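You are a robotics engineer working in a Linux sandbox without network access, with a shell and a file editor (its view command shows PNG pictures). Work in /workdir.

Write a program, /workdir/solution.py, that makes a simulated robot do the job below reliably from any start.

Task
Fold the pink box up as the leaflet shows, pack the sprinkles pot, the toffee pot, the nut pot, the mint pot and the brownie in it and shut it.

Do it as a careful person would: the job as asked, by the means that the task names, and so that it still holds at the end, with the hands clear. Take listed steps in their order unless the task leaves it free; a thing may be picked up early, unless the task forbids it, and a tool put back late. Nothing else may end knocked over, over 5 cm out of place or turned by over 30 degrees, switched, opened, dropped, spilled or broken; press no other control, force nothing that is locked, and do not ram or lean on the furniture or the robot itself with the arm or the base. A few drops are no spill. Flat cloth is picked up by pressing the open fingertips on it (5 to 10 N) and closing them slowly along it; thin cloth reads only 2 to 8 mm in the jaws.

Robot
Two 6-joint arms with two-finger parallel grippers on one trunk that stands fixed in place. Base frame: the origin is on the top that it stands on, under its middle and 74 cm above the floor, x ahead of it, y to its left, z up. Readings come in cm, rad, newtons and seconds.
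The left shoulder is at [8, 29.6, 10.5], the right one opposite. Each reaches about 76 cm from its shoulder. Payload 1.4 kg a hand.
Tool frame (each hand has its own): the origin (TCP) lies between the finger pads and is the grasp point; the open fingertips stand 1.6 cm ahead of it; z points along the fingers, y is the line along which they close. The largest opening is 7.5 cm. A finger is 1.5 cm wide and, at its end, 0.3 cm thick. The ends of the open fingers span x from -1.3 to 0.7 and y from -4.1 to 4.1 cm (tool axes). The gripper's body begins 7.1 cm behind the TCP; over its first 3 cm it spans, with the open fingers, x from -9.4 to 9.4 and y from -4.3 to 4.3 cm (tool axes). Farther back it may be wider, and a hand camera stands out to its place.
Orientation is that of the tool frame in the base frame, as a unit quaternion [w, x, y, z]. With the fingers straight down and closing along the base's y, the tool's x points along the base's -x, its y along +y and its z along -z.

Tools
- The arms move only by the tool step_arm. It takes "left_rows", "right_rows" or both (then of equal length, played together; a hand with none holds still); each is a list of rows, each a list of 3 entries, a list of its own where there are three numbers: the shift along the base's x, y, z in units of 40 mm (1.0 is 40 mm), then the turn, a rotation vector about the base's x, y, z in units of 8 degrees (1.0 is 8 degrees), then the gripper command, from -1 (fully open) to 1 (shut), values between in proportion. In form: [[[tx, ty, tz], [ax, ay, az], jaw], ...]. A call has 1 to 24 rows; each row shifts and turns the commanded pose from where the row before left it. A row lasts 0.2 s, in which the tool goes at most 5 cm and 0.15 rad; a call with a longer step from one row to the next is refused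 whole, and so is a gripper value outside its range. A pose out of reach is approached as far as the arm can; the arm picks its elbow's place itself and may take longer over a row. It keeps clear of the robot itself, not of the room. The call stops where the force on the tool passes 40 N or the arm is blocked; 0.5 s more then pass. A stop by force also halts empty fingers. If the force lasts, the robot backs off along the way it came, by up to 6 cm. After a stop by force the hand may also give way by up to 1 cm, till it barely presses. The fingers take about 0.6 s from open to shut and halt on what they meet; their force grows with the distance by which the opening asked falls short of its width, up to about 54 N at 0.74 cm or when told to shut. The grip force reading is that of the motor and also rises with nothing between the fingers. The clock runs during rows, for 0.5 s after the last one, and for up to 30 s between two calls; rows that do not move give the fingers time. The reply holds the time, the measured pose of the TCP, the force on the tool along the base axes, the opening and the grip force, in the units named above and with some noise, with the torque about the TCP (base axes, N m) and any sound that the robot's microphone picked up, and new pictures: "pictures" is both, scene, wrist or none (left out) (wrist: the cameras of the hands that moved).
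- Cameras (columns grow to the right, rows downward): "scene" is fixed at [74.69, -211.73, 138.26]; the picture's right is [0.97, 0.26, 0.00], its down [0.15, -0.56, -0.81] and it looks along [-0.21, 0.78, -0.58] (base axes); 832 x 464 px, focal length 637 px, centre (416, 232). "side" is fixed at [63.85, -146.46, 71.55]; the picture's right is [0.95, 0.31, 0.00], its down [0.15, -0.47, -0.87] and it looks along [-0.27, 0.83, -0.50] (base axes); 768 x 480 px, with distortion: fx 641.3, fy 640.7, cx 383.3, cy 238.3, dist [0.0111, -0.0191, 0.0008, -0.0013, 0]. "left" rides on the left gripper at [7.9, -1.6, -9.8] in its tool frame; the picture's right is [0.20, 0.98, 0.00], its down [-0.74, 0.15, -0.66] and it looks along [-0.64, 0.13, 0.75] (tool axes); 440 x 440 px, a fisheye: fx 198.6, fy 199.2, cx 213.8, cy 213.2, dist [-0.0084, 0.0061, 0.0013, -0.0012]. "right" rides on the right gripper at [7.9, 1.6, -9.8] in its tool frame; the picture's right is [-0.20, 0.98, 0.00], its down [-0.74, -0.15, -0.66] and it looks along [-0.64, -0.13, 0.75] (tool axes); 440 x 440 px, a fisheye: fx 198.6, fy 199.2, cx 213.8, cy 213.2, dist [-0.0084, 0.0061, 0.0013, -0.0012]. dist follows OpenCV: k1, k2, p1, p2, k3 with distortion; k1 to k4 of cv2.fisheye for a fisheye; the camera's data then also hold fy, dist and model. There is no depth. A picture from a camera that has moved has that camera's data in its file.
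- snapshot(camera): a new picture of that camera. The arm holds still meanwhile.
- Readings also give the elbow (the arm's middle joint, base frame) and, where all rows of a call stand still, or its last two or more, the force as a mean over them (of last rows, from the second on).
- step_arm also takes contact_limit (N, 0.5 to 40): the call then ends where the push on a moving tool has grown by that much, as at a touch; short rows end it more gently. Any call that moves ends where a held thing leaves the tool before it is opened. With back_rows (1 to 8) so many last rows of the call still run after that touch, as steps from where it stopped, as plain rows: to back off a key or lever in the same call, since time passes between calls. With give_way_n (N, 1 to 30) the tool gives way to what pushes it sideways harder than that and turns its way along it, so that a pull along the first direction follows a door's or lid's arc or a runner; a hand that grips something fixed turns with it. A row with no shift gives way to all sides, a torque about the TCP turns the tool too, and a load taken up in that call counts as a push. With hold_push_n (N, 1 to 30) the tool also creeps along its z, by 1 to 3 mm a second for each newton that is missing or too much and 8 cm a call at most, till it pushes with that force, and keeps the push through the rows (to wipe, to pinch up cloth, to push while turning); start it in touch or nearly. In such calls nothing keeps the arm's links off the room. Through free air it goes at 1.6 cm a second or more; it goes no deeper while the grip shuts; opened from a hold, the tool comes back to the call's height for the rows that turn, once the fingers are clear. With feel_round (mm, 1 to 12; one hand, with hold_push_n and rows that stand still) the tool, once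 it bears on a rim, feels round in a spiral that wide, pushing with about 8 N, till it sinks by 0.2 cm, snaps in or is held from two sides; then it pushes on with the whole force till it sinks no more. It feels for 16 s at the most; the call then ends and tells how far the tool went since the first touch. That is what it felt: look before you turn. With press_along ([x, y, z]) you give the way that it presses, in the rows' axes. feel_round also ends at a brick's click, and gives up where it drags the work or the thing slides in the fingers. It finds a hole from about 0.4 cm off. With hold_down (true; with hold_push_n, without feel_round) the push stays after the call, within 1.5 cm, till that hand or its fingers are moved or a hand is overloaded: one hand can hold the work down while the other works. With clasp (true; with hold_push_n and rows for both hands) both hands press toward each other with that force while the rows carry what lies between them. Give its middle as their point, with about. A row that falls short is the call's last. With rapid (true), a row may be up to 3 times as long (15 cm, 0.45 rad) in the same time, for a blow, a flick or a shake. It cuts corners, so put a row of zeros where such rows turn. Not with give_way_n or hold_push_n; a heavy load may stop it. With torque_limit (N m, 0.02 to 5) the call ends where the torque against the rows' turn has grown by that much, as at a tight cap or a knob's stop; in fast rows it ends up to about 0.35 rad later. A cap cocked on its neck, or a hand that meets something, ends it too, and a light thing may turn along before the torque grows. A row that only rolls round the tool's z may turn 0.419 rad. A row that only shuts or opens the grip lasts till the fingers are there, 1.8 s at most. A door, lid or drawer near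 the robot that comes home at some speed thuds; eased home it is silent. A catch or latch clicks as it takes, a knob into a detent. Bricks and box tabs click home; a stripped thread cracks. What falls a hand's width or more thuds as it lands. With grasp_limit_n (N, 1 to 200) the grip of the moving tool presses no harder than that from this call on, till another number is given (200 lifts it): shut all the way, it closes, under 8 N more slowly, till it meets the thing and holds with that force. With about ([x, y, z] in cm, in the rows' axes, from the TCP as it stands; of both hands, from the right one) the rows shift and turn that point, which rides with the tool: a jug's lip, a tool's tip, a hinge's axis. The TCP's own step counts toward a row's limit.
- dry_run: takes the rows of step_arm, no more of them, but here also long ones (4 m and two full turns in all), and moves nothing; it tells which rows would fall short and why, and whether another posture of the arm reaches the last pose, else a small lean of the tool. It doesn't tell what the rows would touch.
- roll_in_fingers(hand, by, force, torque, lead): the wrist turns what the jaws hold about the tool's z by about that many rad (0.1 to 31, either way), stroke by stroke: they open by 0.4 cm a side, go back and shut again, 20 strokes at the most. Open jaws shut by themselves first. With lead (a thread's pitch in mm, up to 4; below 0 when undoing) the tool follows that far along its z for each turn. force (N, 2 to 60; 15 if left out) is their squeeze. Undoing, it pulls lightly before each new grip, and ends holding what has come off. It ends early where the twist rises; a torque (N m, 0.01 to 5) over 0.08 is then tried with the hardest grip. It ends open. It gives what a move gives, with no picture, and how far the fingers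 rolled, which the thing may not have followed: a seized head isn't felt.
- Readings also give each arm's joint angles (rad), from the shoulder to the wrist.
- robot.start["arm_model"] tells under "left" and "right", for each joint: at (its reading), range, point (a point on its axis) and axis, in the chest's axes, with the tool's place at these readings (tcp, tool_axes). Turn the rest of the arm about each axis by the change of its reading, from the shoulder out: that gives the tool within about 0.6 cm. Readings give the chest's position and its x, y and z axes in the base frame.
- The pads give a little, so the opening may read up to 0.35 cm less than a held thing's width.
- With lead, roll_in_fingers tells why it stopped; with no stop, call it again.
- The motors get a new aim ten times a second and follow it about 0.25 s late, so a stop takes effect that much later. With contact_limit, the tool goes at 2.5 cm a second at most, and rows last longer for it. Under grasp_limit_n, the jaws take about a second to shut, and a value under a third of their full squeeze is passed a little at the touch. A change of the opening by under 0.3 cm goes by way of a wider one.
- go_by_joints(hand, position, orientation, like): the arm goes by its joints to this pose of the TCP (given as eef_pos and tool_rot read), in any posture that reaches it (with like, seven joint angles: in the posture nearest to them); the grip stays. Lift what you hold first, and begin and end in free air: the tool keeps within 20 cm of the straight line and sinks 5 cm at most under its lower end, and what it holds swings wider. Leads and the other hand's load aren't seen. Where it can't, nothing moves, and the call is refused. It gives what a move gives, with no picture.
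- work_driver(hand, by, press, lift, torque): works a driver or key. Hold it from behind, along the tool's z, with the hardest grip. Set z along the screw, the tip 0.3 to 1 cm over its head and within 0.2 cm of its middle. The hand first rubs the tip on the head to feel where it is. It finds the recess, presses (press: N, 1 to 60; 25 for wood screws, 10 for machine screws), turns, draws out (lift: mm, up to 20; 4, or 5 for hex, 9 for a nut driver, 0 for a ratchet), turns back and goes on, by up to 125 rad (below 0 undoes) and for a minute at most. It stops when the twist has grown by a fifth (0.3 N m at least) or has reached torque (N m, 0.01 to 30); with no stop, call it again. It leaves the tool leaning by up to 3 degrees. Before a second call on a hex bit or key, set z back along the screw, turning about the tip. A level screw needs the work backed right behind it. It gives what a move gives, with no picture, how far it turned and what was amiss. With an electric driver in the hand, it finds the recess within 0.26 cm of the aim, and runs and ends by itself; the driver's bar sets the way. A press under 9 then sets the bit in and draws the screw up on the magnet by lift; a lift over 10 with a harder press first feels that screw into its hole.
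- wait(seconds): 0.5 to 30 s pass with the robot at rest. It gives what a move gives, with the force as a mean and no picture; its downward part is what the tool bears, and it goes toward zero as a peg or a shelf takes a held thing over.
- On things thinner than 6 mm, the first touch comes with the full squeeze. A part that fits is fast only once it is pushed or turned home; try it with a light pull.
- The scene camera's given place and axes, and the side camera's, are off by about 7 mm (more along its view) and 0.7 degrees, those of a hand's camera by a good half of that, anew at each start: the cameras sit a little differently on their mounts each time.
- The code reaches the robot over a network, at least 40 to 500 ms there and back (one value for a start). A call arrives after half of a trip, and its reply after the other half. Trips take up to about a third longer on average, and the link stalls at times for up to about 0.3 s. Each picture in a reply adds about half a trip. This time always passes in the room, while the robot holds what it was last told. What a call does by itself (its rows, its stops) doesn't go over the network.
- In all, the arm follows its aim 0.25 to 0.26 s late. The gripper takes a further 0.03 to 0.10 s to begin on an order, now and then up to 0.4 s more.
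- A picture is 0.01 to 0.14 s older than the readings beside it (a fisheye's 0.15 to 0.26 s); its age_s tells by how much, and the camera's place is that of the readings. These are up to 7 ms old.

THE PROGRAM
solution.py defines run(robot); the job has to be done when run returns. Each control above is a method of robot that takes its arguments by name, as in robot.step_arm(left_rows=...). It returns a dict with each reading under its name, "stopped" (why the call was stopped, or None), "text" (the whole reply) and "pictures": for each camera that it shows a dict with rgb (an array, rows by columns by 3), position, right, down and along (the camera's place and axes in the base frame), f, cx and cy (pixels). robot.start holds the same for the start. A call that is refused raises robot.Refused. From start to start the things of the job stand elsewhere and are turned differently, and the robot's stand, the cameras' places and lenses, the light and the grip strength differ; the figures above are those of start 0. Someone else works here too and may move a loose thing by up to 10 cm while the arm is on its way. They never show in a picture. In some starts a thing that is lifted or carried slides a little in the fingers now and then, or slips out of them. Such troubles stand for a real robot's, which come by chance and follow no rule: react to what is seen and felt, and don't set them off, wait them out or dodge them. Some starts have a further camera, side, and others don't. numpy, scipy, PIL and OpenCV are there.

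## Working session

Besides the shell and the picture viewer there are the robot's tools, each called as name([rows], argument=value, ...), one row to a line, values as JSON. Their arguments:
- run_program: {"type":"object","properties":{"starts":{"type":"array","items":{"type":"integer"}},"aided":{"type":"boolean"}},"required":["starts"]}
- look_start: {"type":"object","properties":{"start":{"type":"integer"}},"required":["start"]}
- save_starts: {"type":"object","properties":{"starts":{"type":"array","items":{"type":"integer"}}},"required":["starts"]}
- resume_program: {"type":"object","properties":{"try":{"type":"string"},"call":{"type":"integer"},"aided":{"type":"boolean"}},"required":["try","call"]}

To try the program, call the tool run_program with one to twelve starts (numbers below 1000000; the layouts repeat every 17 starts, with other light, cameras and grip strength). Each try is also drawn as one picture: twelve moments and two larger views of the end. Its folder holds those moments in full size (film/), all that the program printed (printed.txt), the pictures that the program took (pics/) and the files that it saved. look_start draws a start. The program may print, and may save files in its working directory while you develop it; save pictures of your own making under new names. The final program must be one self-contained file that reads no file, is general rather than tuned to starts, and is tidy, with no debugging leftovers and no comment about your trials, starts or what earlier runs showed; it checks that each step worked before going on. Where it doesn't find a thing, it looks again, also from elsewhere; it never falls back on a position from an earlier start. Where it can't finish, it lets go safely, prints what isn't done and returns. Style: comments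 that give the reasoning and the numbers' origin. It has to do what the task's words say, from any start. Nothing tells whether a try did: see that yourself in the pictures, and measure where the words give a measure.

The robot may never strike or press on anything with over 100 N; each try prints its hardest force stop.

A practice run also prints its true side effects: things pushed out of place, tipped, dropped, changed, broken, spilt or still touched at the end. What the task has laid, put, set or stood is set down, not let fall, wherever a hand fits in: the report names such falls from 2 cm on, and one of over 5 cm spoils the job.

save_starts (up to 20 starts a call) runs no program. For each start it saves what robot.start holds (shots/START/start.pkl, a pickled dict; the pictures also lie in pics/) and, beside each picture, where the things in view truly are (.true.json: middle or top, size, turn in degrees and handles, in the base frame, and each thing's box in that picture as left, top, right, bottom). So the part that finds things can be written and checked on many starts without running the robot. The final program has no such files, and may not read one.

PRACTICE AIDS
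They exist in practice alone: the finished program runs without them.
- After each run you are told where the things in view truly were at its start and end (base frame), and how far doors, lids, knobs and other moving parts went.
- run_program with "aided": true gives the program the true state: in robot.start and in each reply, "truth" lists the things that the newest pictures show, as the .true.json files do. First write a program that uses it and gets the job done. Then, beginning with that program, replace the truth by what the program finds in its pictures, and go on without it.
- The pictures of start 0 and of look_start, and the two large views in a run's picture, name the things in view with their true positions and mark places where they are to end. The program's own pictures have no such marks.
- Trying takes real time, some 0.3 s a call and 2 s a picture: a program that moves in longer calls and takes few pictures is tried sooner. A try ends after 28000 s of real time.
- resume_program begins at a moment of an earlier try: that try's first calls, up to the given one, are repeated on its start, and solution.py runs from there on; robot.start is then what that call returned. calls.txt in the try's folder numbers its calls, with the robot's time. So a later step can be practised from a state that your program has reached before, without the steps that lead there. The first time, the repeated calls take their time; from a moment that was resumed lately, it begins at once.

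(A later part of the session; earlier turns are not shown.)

View /workdir/pics/m0.png

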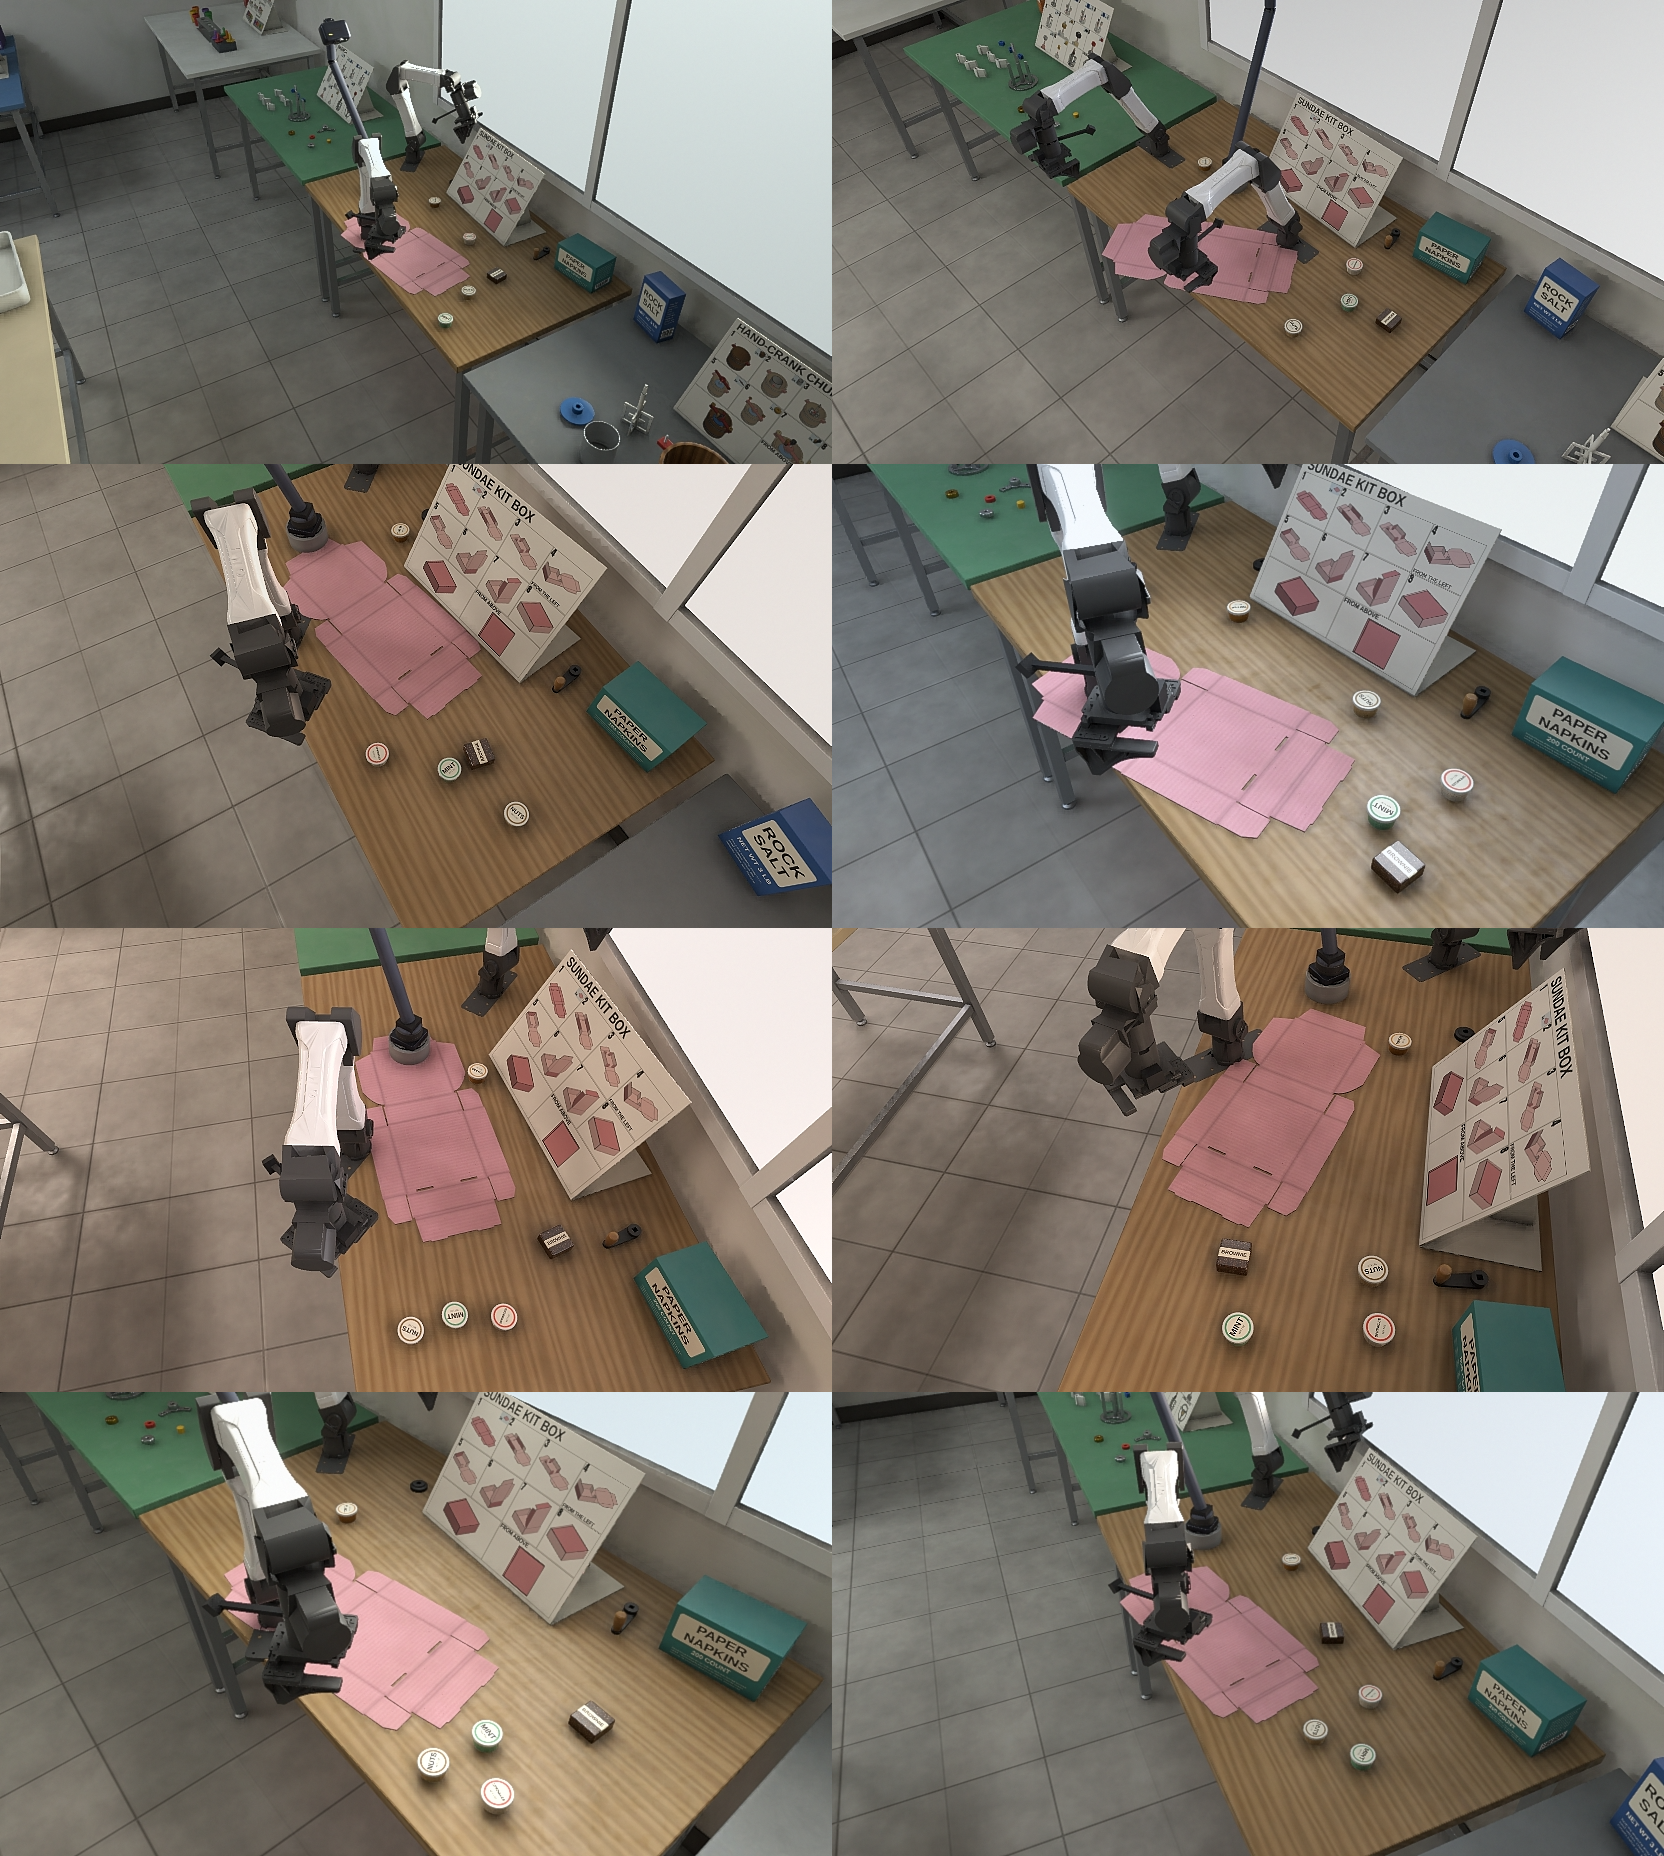

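View /workdir/pics/m1.png

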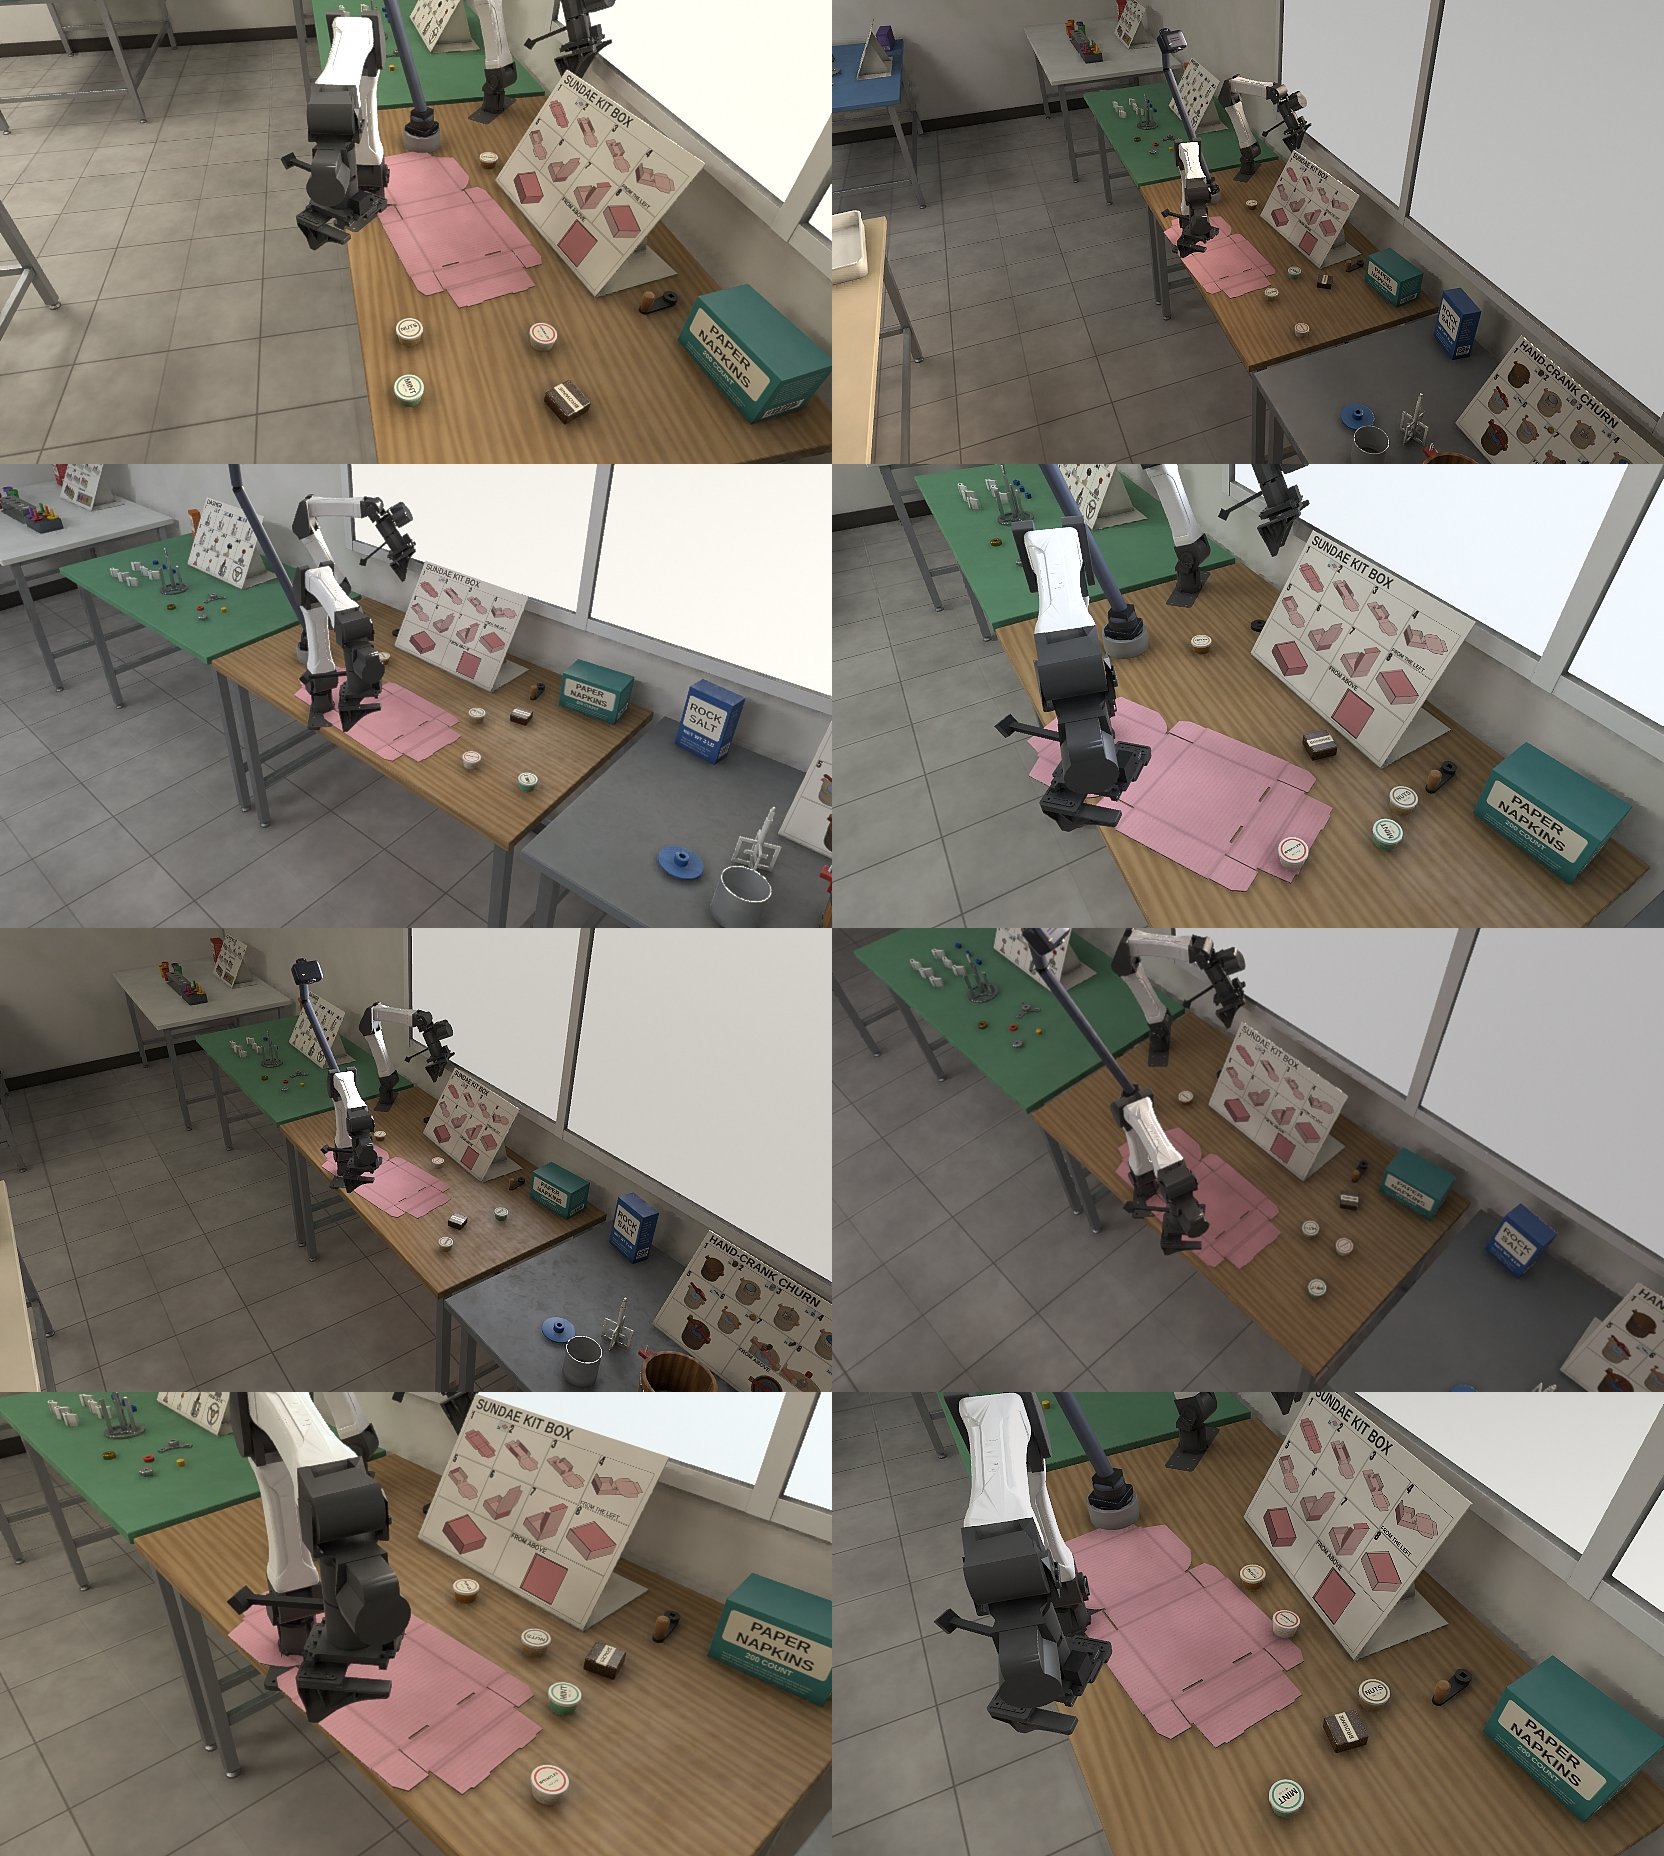

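```bash
cd /workdir; python3 -c "
import cv2,numpy as np
i=cv2.imread('shots/3/pics/000_scene.png')
src=np.float32([[460,-10],[668,66],[585,228],[420,130]])
dst=np.float32([[0,0],[1400,0],[1400,1000],[0,1000]])+20
M=cv2.getPerspectiveTransform(src,dst)
cv2.imwrite('pics/leaf.png',cv2.warpPerspective(i,M,(1440,1040),flags=cv2.INTER_CUBIC))
ims=[cv2.imread(f'shots/{s}/pics/000_side.png') for s in range(17) if s!=5]
print([i.shape for i in ims])
for k in range(2):
    sub=ims[8*k:8*k+8]
    cv2.imwrite(f'pics/m{k}.png',np.vstack([np.hstack(sub[2*r:2*r+2]) for r in range(4)]))
"
python3 -c "
import json,glob,pickle,os,numpy as np
allp={}
for s in range(17):
    if not os.path.exists(f'shots/{s}'): continue
    th={}
    for f in glob.glob(f'shots/{s}/pics/*.true.json'):
        for t in json.load(open(f))['things']: th[t['name']]=t
    b=th['pink box']; c=np.array(b['centre']); a=np.radians(b['yaw']); R=np.array([[np.cos(a),-np.sin(a),0],[np.sin(a),np.cos(a),0],[0,0,1]]); c[2]=0
    for n,t in th.items():
        if 'moves' in t:
            allp.setdefault(n,[]).append(np.r_[R.T@(np.array(t['centre'])-c),R.T@(np.array(t['pivot'])-c),R.T@np.array(t['axis']), R.T@(np.array(t.get('handles',[c])[0])-c),t['shut_open'],t['now']])
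np.set_printoptions(precision=2,suppress=True,linewidth=200)
for n,v in allp.items(): print(n.ljust(28),len(v),np.mean(v,0))
"
```

```text
[(480, 768, 3), (480, 768, 3), (480, 768, 3), (480, 768, 3), (480, 768, 3), (480, 768, 3), (480, 768, 3), (480, 768, 3), (480, 768, 3), (480, 768, 3), (480, 768, 3), (480, 768, 3), (480, 768, 3), (480, 768, 3), (480, 768, 3), (480, 768, 3)]
pink box left side           16 [-11.24   0.02   0.2   -8.66   0.02   0.2    0.     1.     0.     0.     0.     0.    90.     0.     0.  ]
pink box left back ear       16 [-11.2   11.69   0.2  -11.27   8.83   0.2    1.    -0.     0.   -10.16  13.89   0.2   90.     0.     0.  ]
pink box left front ear      16 [-11.22 -11.73   0.2  -11.31  -8.8    0.2   -1.     0.     0.   -10.21 -14.     0.2   90.     0.     0.  ]
pink box back wall           14 [ 0.01 11.73  0.2  -0.01  9.17  0.2   1.   -0.    0.    0.    0.    0.   90.    0.    0.  ]
pink box front wall          16 [ -0.01 -11.72   0.2   -0.02  -9.17   0.2   -1.     0.     0.     0.     0.     0.    90.     0.     0.  ]
pink box wall top            16 [ -0.02 -14.62   0.2   -0.01 -14.27   0.2   -1.     0.     0.     0.     0.     0.    90.     0.     0.  ]
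pink box left lid wing       13 [-10.17  23.28   0.2   -8.16  22.97   0.2    0.     1.     0.   -11.65  24.45   0.2   90.     0.     0.  ]
pink box inner wall          14 [ -0.02 -17.47   0.2   -0.02 -14.94   0.2   -1.    -0.     0.    -0.01 -19.16   0.2   90.     0.     0.  ]
pink box lid flap            1 [ 0.2  33.72  0.2   0.18 31.61  0.2   1.   -0.    0.    0.24 35.11  0.2  90.    0.    0.  ]
pink box right lid wing      1 [10.41 23.19  0.2   8.39 22.79  0.2  -0.01 -1.    0.   11.93 24.33  0.2  90.    0.    0.  ]
pink box lid                 2 [ 0.05 22.94  0.2  -0.   14.28  0.2   1.   -0.01  0.    0.    0.    0.   90.    0.    0.  ]
pink box right front ear     2 [ 11.21 -11.71   0.2   11.28  -8.75   0.2   -1.    -0.01   0.    10.87 -13.95   0.2   90.     0.     0.  ]
```

View /workdir/pics/leaf.png

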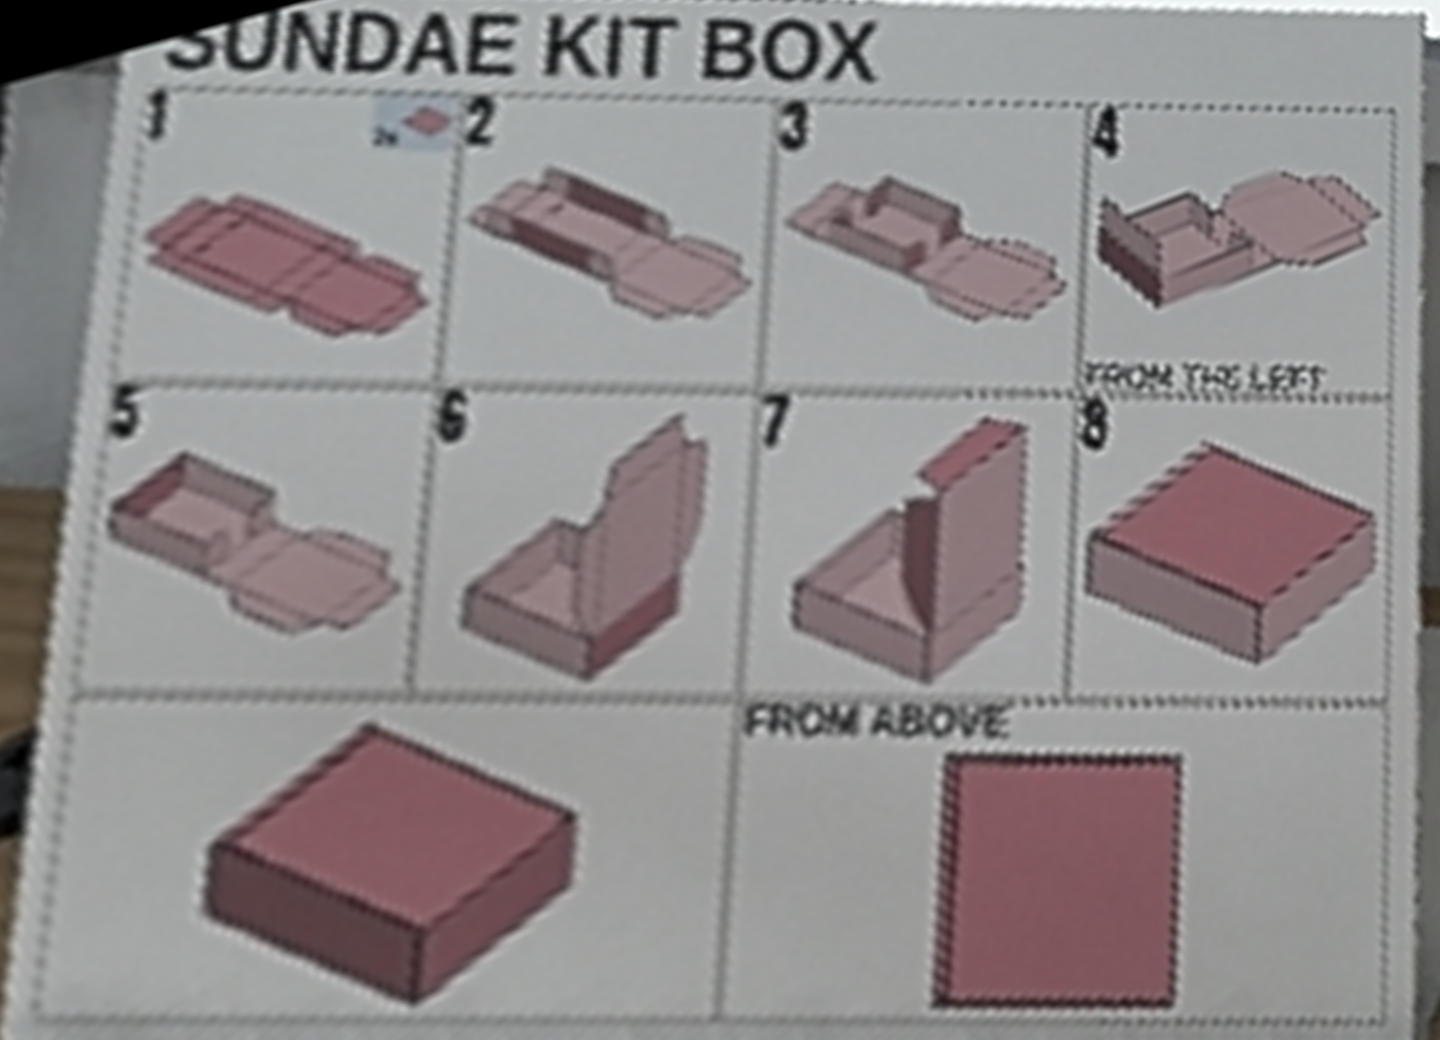

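View /workdir/pics/m0.png

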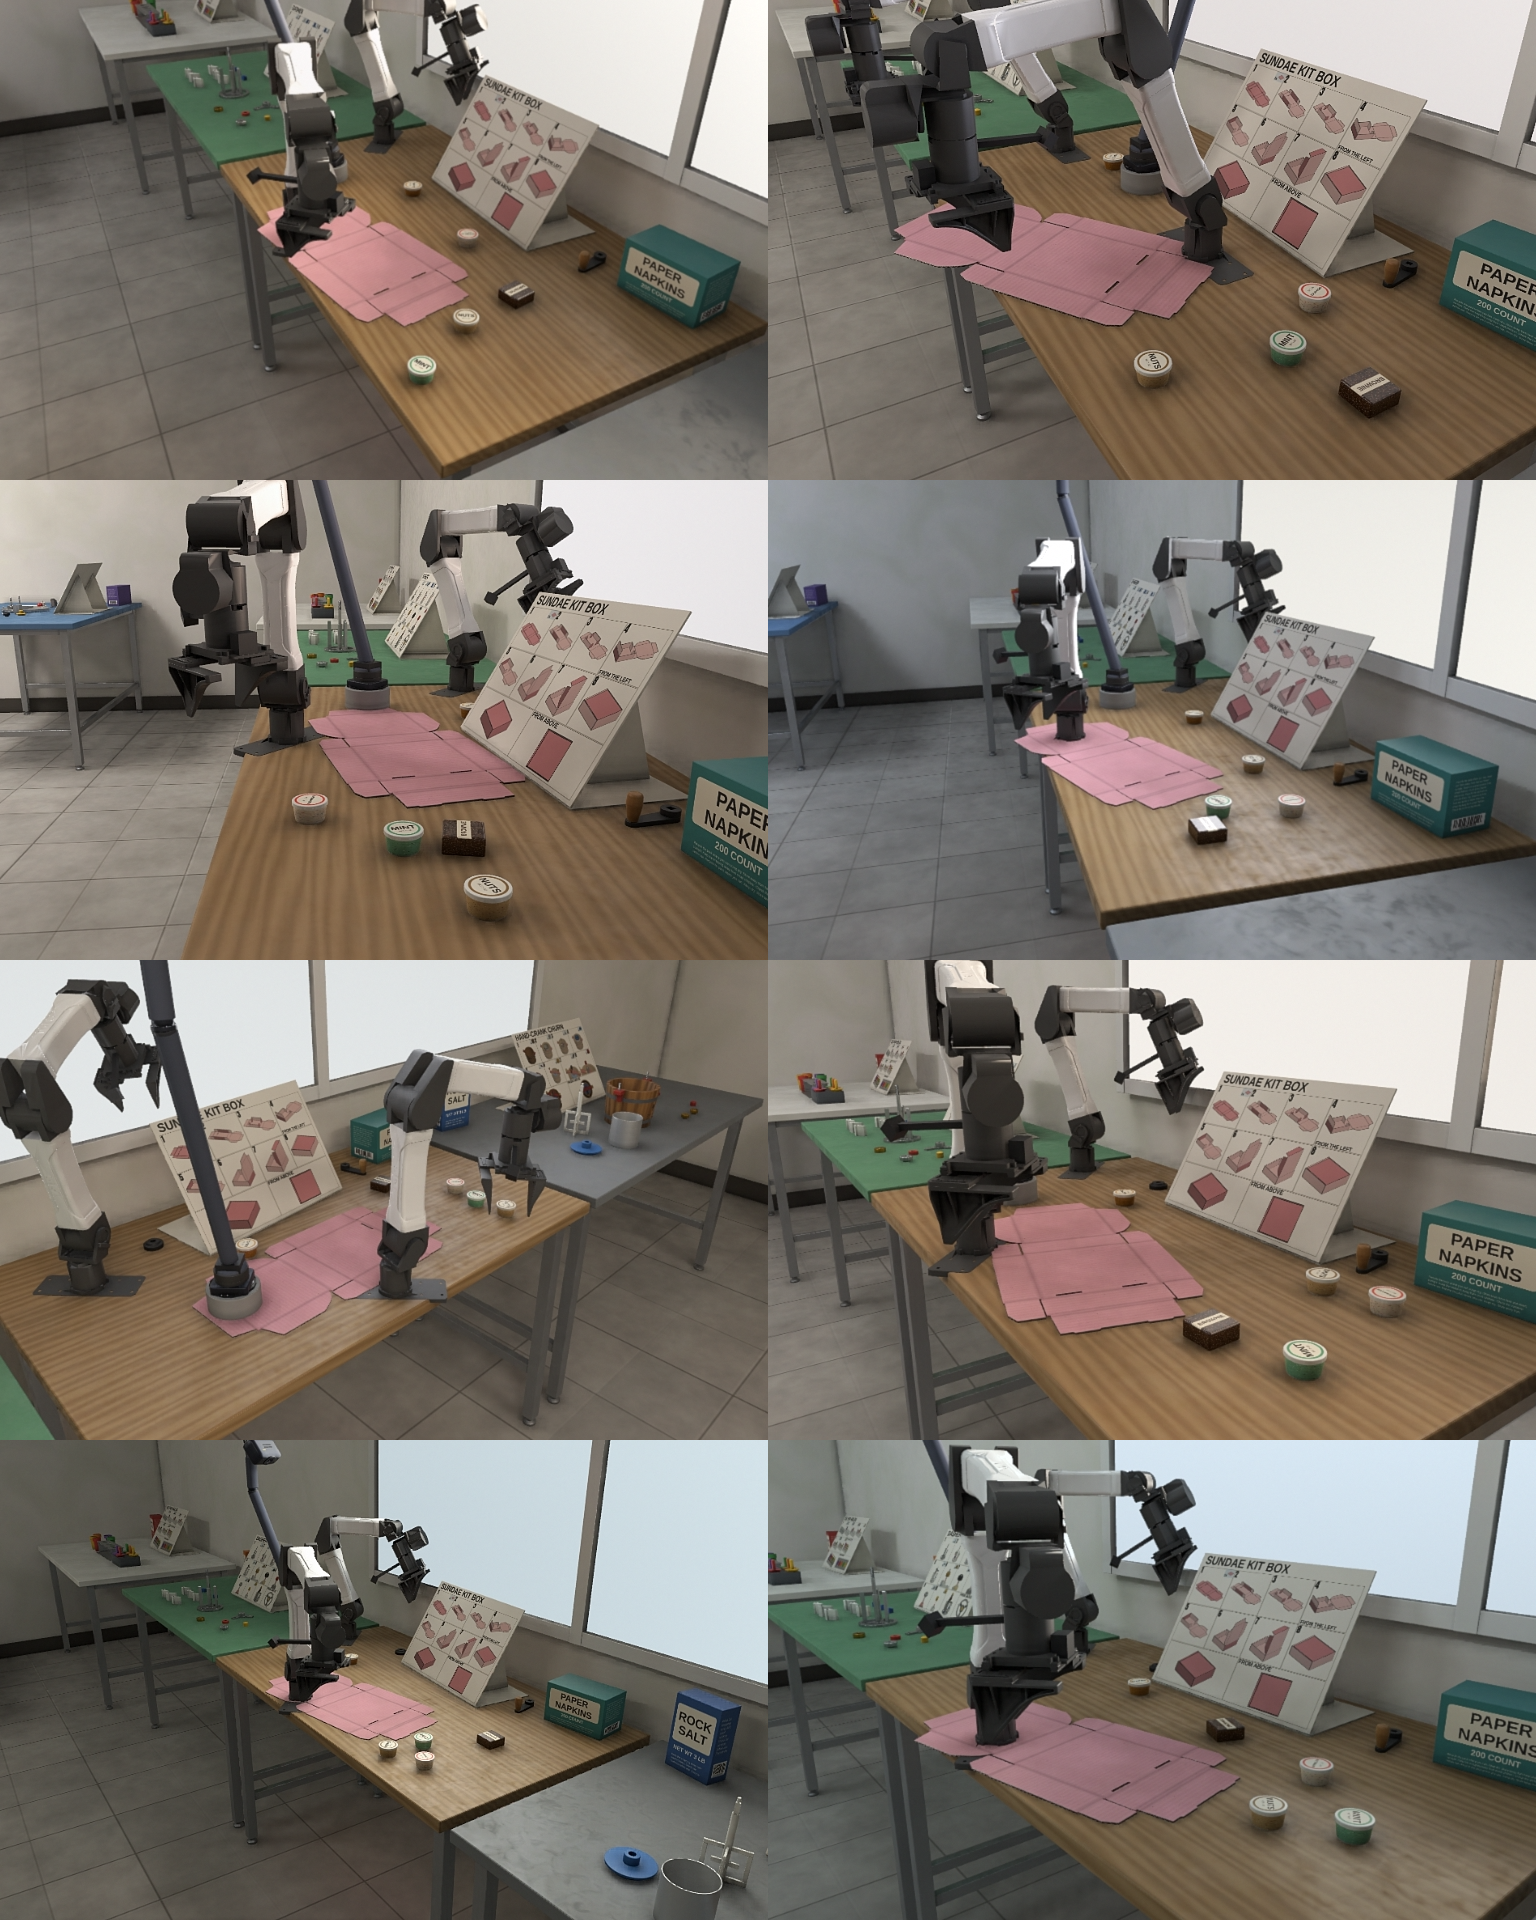

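save_starts(starts=[17,18,19,22,39,35,21,1000,123457])

```text
shots/17: start.pkl, pics/000_scene.true.json, pics/000_right.true.json, pics/000_left.true.json, pics/000_side.true.json
shots/18: start.pkl, pics/000_scene.true.json, pics/000_right.true.json, pics/000_left.true.json, pics/000_side.true.json
shots/19: start.pkl, pics/000_scene.true.json, pics/000_right.true.json, pics/000_left.true.json, pics/000_side.true.json
start 22: the simulator could not run this start; take another
shots/39: start.pkl, pics/000_scene.true.json, pics/000_right.true.json, pics/000_left.true.json, pics/000_side.true.json
shots/35: start.pkl, pics/000_scene.true.json, pics/000_right.true.json, pics/000_left.true.json, pics/000_side.true.json
shots/21: start.pkl, pics/000_scene.true.json, pics/000_right.true.json, pics/000_left.true.json, pics/000_side.true.json
shots/1000: start.pkl, pics/000_scene.true.json, pics/000_right.true.json, pics/000_left.true.json, pics/000_side.true.json
shots/123457: start.pkl, pics/000_scene.true.json, pics/000_right.true.json, pics/000_left.true.json, pics/000_side.true.json
```

```bash
cd /workdir; python3 -c "
import cv2,numpy as np
def crop(s,c,x0,y0,x1,y1,k=4):
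    i=cv2.imread(f'shots/{s}/pics/000_{c}.png')[y0:y1,x0:x1].astype(np.float32)/255
    i=(i**0.55*255).astype(np.uint8)
    return cv2.resize(i,None,fx=k,fy=k,interpolation=cv2.INTER_CUBIC)
a=crop(2,'side',150,100,310,280); b=crop(6,'side',100,150,260,330); c=crop(1,'side',110,90,270,270)
d=crop(4,'side',440,110,600,290); e=crop(4,'side',50,20,210,200); f=crop(8,'side',150,150,310,330)
cv2.imwrite('pics/g.png',np.vstack([np.hstack([a,b,c]),np.hstack([d,e,f])]))
"
```

```text
(no output)
```

View /workdir/pics/g.png

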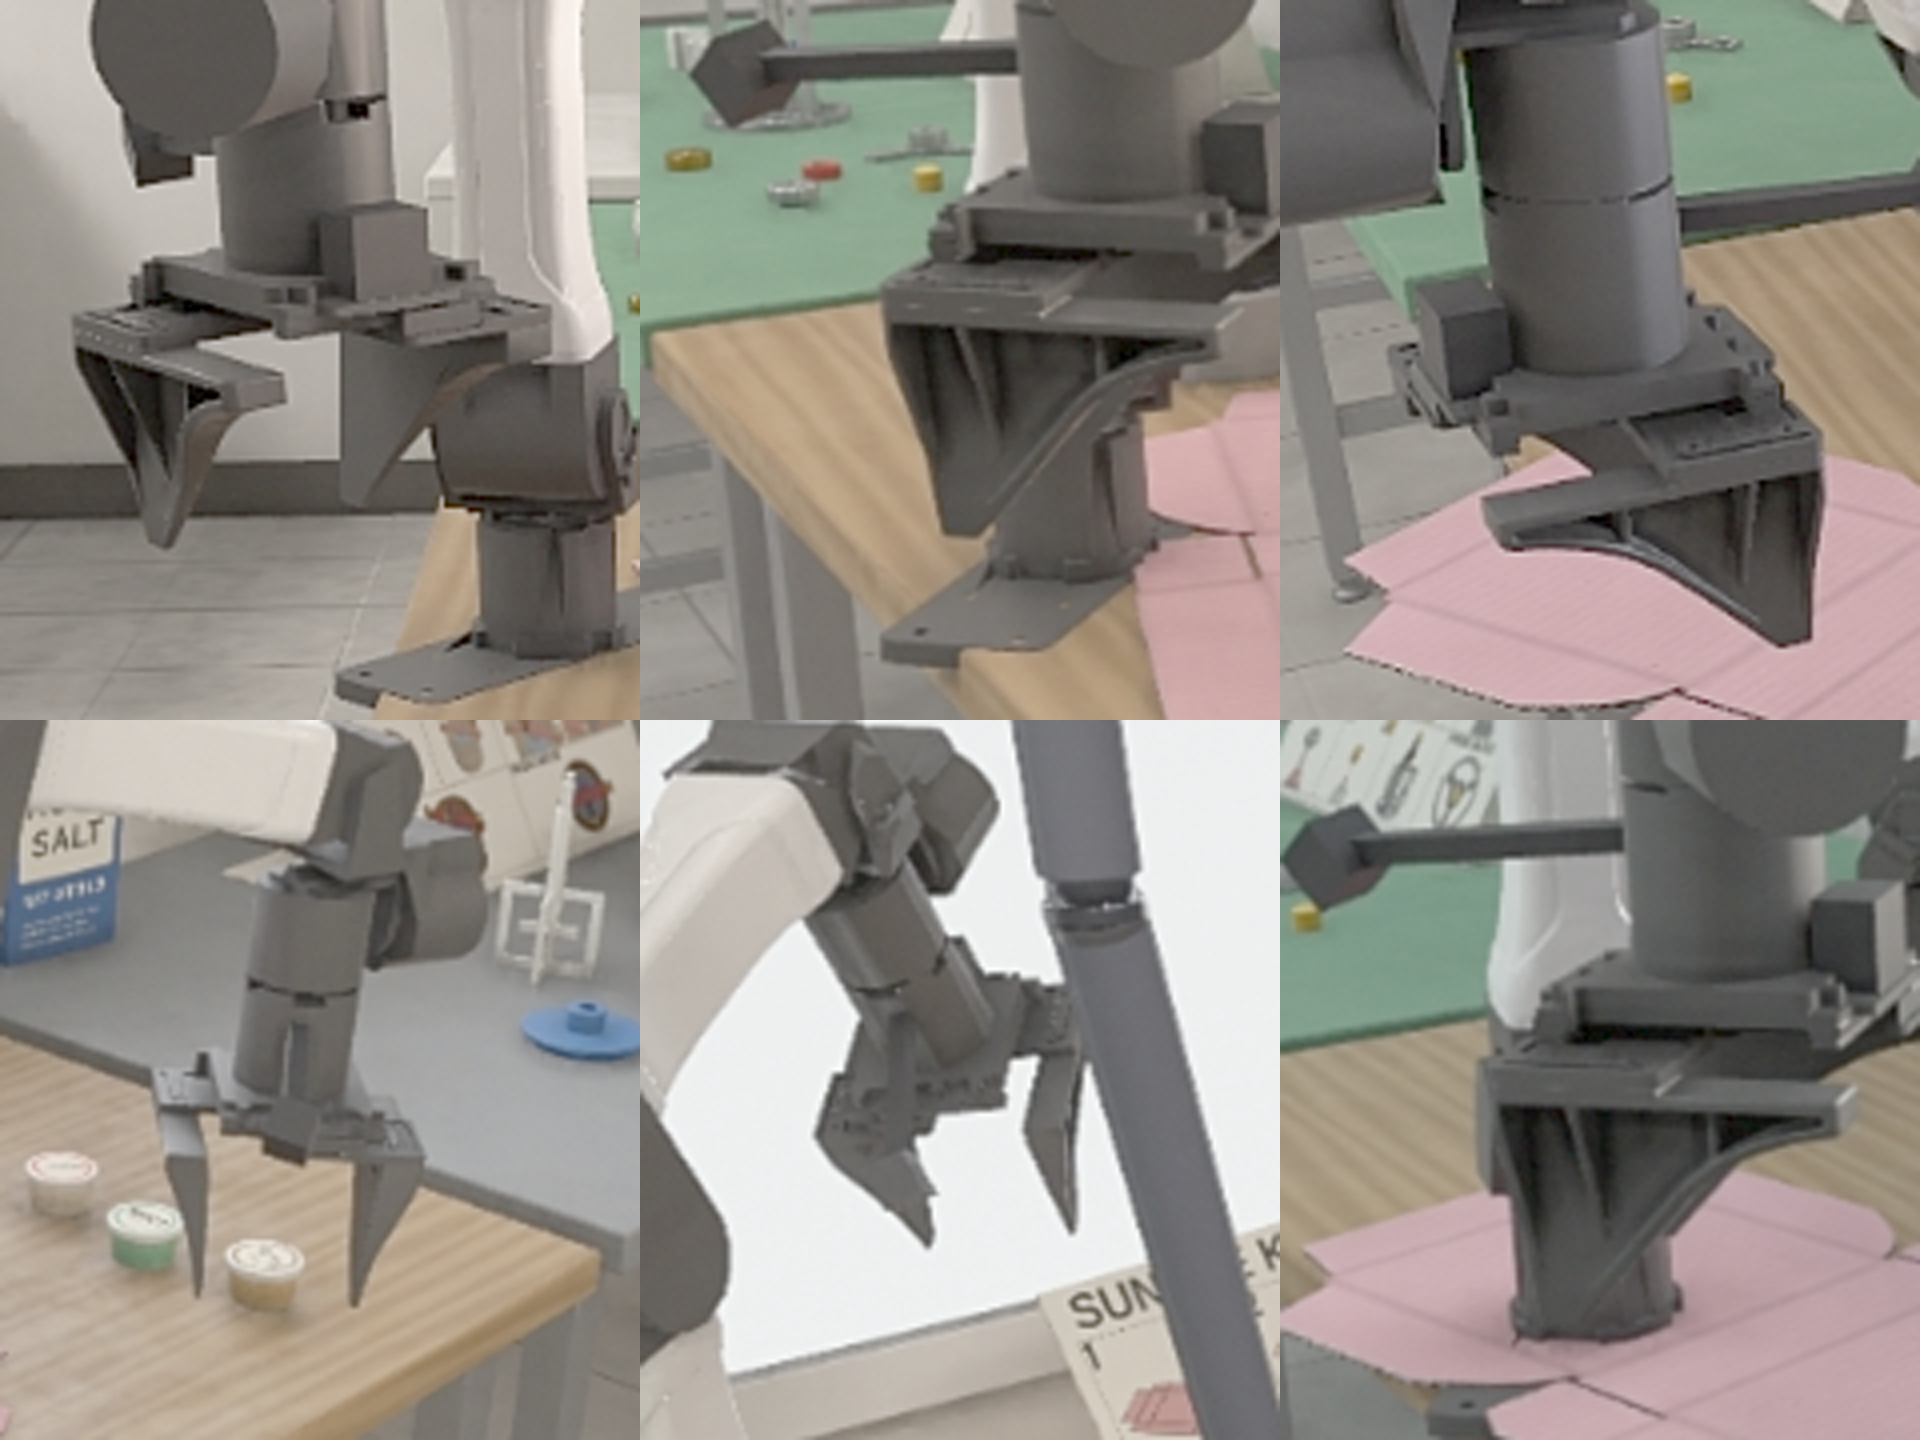

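```bash
cd /workdir; mkdir -p dev; cat > dev/cam.py <<'EOF'
import numpy as np, json, glob, pickle, cv2
def project(cam, P):
    P=np.asarray(P,float)-np.asarray(cam['position'])
    x=P@np.asarray(cam['right']); y=P@np.asarray(cam['down']); z=P@np.asarray(cam['along'])
    fx=cam['f']; fy=cam.get('fy',fx); m=cam.get('model')
    if m=='fisheye':
        r=np.hypot(x,y)+1e-9; t=np.arctan2(r,z); k=cam['dist']
        td=t*(1+k[0]*t**2+k[1]*t**4+k[2]*t**6+k[3]*t**8); a=x/r*td; b=y/r*td
    else:
        z=np.maximum(z,1e-3); a=x/z; b=y/z
        if m=='radial':
            k1,k2,p1,p2,k3=cam['dist']; r2=np.minimum(a*a+b*b,1.5); s=1+k1*r2+k2*r2**2+k3*r2**3
            a,b=a*s+2*p1*a*b+p2*(r2+2*a*a), b*s+p1*(r2+2*b*b)+2*p2*a*b
    return np.stack([cam['cx']+fx*a,cam['cy']+fy*b],-1)
def truth(s):
    th={}
    for f in glob.glob(f'shots/{s}/pics/*.true.json'):
        for t in json.load(open(f))['things']: th[t['name']]=t
    return th
def start(s): return pickle.load(open(f'shots/{s}/start.pkl','rb'))
def topview(cam,x0=-30,x1=90,y0=-90,y1=90,k=4,z=0):
    X,Y=np.meshgrid(np.arange(x1,x0,-1/k),np.arange(y1,y0,-1/k),indexing='ij')
    uv=project(cam,np.stack([X,Y,np.full_like(X,z)],-1)).astype(np.float32)
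    return cv2.remap(cam['rgb'],uv[...,0],uv[...,1],cv2.INTER_LINEAR)
EOF
python3 -c "
import sys; sys.path.insert(0,'dev')
from cam import *
for s in [0,17,1,18,35,2,19,39,4,21,14,1000,3,123457]:
    d=start(s); th=truth(s)
    print(s,s%17,d['pictures']['scene']['position'],d['left_eef_pos'],d['right_eef_pos'],[(n[:6],t['centre'][:2],t['yaw']) for n,t in th.items() if 'size' in t and 'centre' in t][:4])
ims=[]
for s in [0,1,2,3,4,6,7,8,9,10,11,12,13,14,15,16,39,18]:
    d=start(s); im=topview(d['pictures']['scene'],k=3).copy()
    for p,r in (((6,30),4),((6,-30),4),((0,0),5)):
        cv2.circle(im,(int((90-p[1])*3),int((90-p[0])*3)),r*3,(0,255,255),1)
    for p in ((6,30),(6,-30)): cv2.circle(im,(int((90-p[1])*3),int((90-p[0])*3)),50*3,(255,255,0),1)
    cv2.putText(im,str(s),(5,25),0,1,(255,0,0),2); ims.append(im)
cv2.imwrite('pics/top.png',np.vstack([np.hstack(ims[3*r:3*r+3]) for r in range(6)])[...,::-1])
"
```

```text
0 0 [  74.69 -211.73  138.26] [30.16, 24.14, 18.12] [15.72, -53.67, 13.07] [('pink b', [26.3, -39.1], 55.0), ('sprink', [42.8, -24.3], -168.0), ('toffee', [24.5, -3.5], -76.0), ('nut po', [48.5, -54.1], 12.0)]
17 0 [  49.81 -106.1    75.58] [30.16, 24.15, 18.07] [15.73, -53.64, 13.07] [('pink b', [26.3, -39.1], 55.0), ('sprink', [42.8, -24.3], -168.0), ('toffee', [24.5, -3.5], -76.0), ('nut po', [48.5, -54.1], 12.0)]
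1 1 [106.35 115.25 139.13] [39.94, 29.65, 13.02] [39.95, -29.72, 13.06] [('pink b', [24.5, 22.6], -148.0), ('sprink', [1.1, 51.3], 20.0), ('toffee', [0.9, -12.4], 49.0), ('nut po', [29.2, 53.5], 78.0)]
18 1 [68.01 96.09 65.84] [39.93, 29.64, 13.03] [39.95, -29.72, 13.1] [('pink b', [24.5, 22.6], -148.0), ('sprink', [1.1, 51.3], 20.0), ('toffee', [0.9, -12.4], 49.0), ('nut po', [29.2, 53.5], 78.0)]
35 1 [ 80.1  122.35  85.99] [39.95, 29.66, 13.02] [39.93, -29.73, 13.04] [('pink b', [24.5, 22.6], -148.0), ('sprink', [1.1, 51.3], 20.0), ('toffee', [0.9, -12.4], 49.0), ('nut po', [29.2, 53.5], 78.0)]
2 2 [ 50.98 -84.78  94.45] [30.18, 24.18, 18.12] [15.7, -53.69, 13.09] [('pink b', [30.5, -24.3], 56.0), ('sprink', [34.8, -53.0], -60.0), ('toffee', [22.9, 6.5], 92.0), ('nut po', [63.5, -57.9], -28.0)]
19 2 [  64.82 -105.97   67.11] [30.18, 24.16, 18.1] [15.69, -53.65, 13.1] [('pink b', [30.5, -24.3], 56.0), ('sprink', [34.8, -53.0], -60.0), ('toffee', [22.9, 6.5], 92.0), ('nut po', [63.5, -57.9], -28.0)]
39 5 [-42.35  -7.61  85.66] [30.16, 24.19, 29.51] [15.71, -53.72, 13.09] [('pink b', [19.9, -19.2], 50.0), ('sprink', [52.1, -25.0], 136.0), ('toffee', [22.7, -0.8], 71.0), ('nut po', [27.9, -47.9], -104.0)]
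4 4 [ 51.19 -74.85  96.41] [30.21, 24.3, 29.52] [15.74, -53.69, 13.09] [('pink b', [21.2, -21.1], 47.0), ('sprink', [50.4, -45.2], 98.0), ('toffee', [18.2, 1.6], 178.0), ('nut po', [37.9, -56.3], -170.0)]
21 4 [ 8.89 37.03 94.91] [30.22, 24.32, 29.55] [15.74, -53.69, 13.1] [('pink b', [21.2, -21.1], 47.0), ('sprink', [50.4, -45.2], 98.0), ('toffee', [18.2, 1.6], 178.0), ('nut po', [37.9, -56.3], -170.0)]
14 14 [  32.14 -136.33  154.74] [30.17, 24.14, 18.14] [15.75, -53.68, 13.05] [('pink b', [25.5, -36.9], 43.0), ('sprink', [61.8, -51.4], 30.0), ('toffee', [16.4, 4.0], 137.0), ('nut po', [53.0, -45.7], 173.0)]
1000 14 [  44.44 -179.18  105.57] [30.17, 24.16, 18.13] [15.75, -53.69, 13.03] [('pink b', [25.5, -36.9], 43.0), ('sprink', [61.8, -51.4], 30.0), ('toffee', [16.4, 4.0], 137.0), ('nut po', [53.0, -45.7], 173.0)]
3 3 [  41.71 -109.35   73.03] [30.15, 24.14, 18.13] [15.73, -53.68, 13.07] [('pink b', [28.0, -39.6], 65.0), ('sprink', [63.9, -45.2], -133.0), ('toffee', [25.9, -4.9], -165.0), ('nut po', [50.9, -29.2], 129.0)]
123457 3 [  62.27 -137.7    88.41] [30.17, 24.13, 18.14] [15.71, -53.68, 13.05] [('pink b', [28.0, -39.6], 65.0), ('sprink', [63.9, -45.2], -133.0), ('toffee', [25.9, -4.9], -165.0), ('nut po', [50.9, -29.2], 129.0)]
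```

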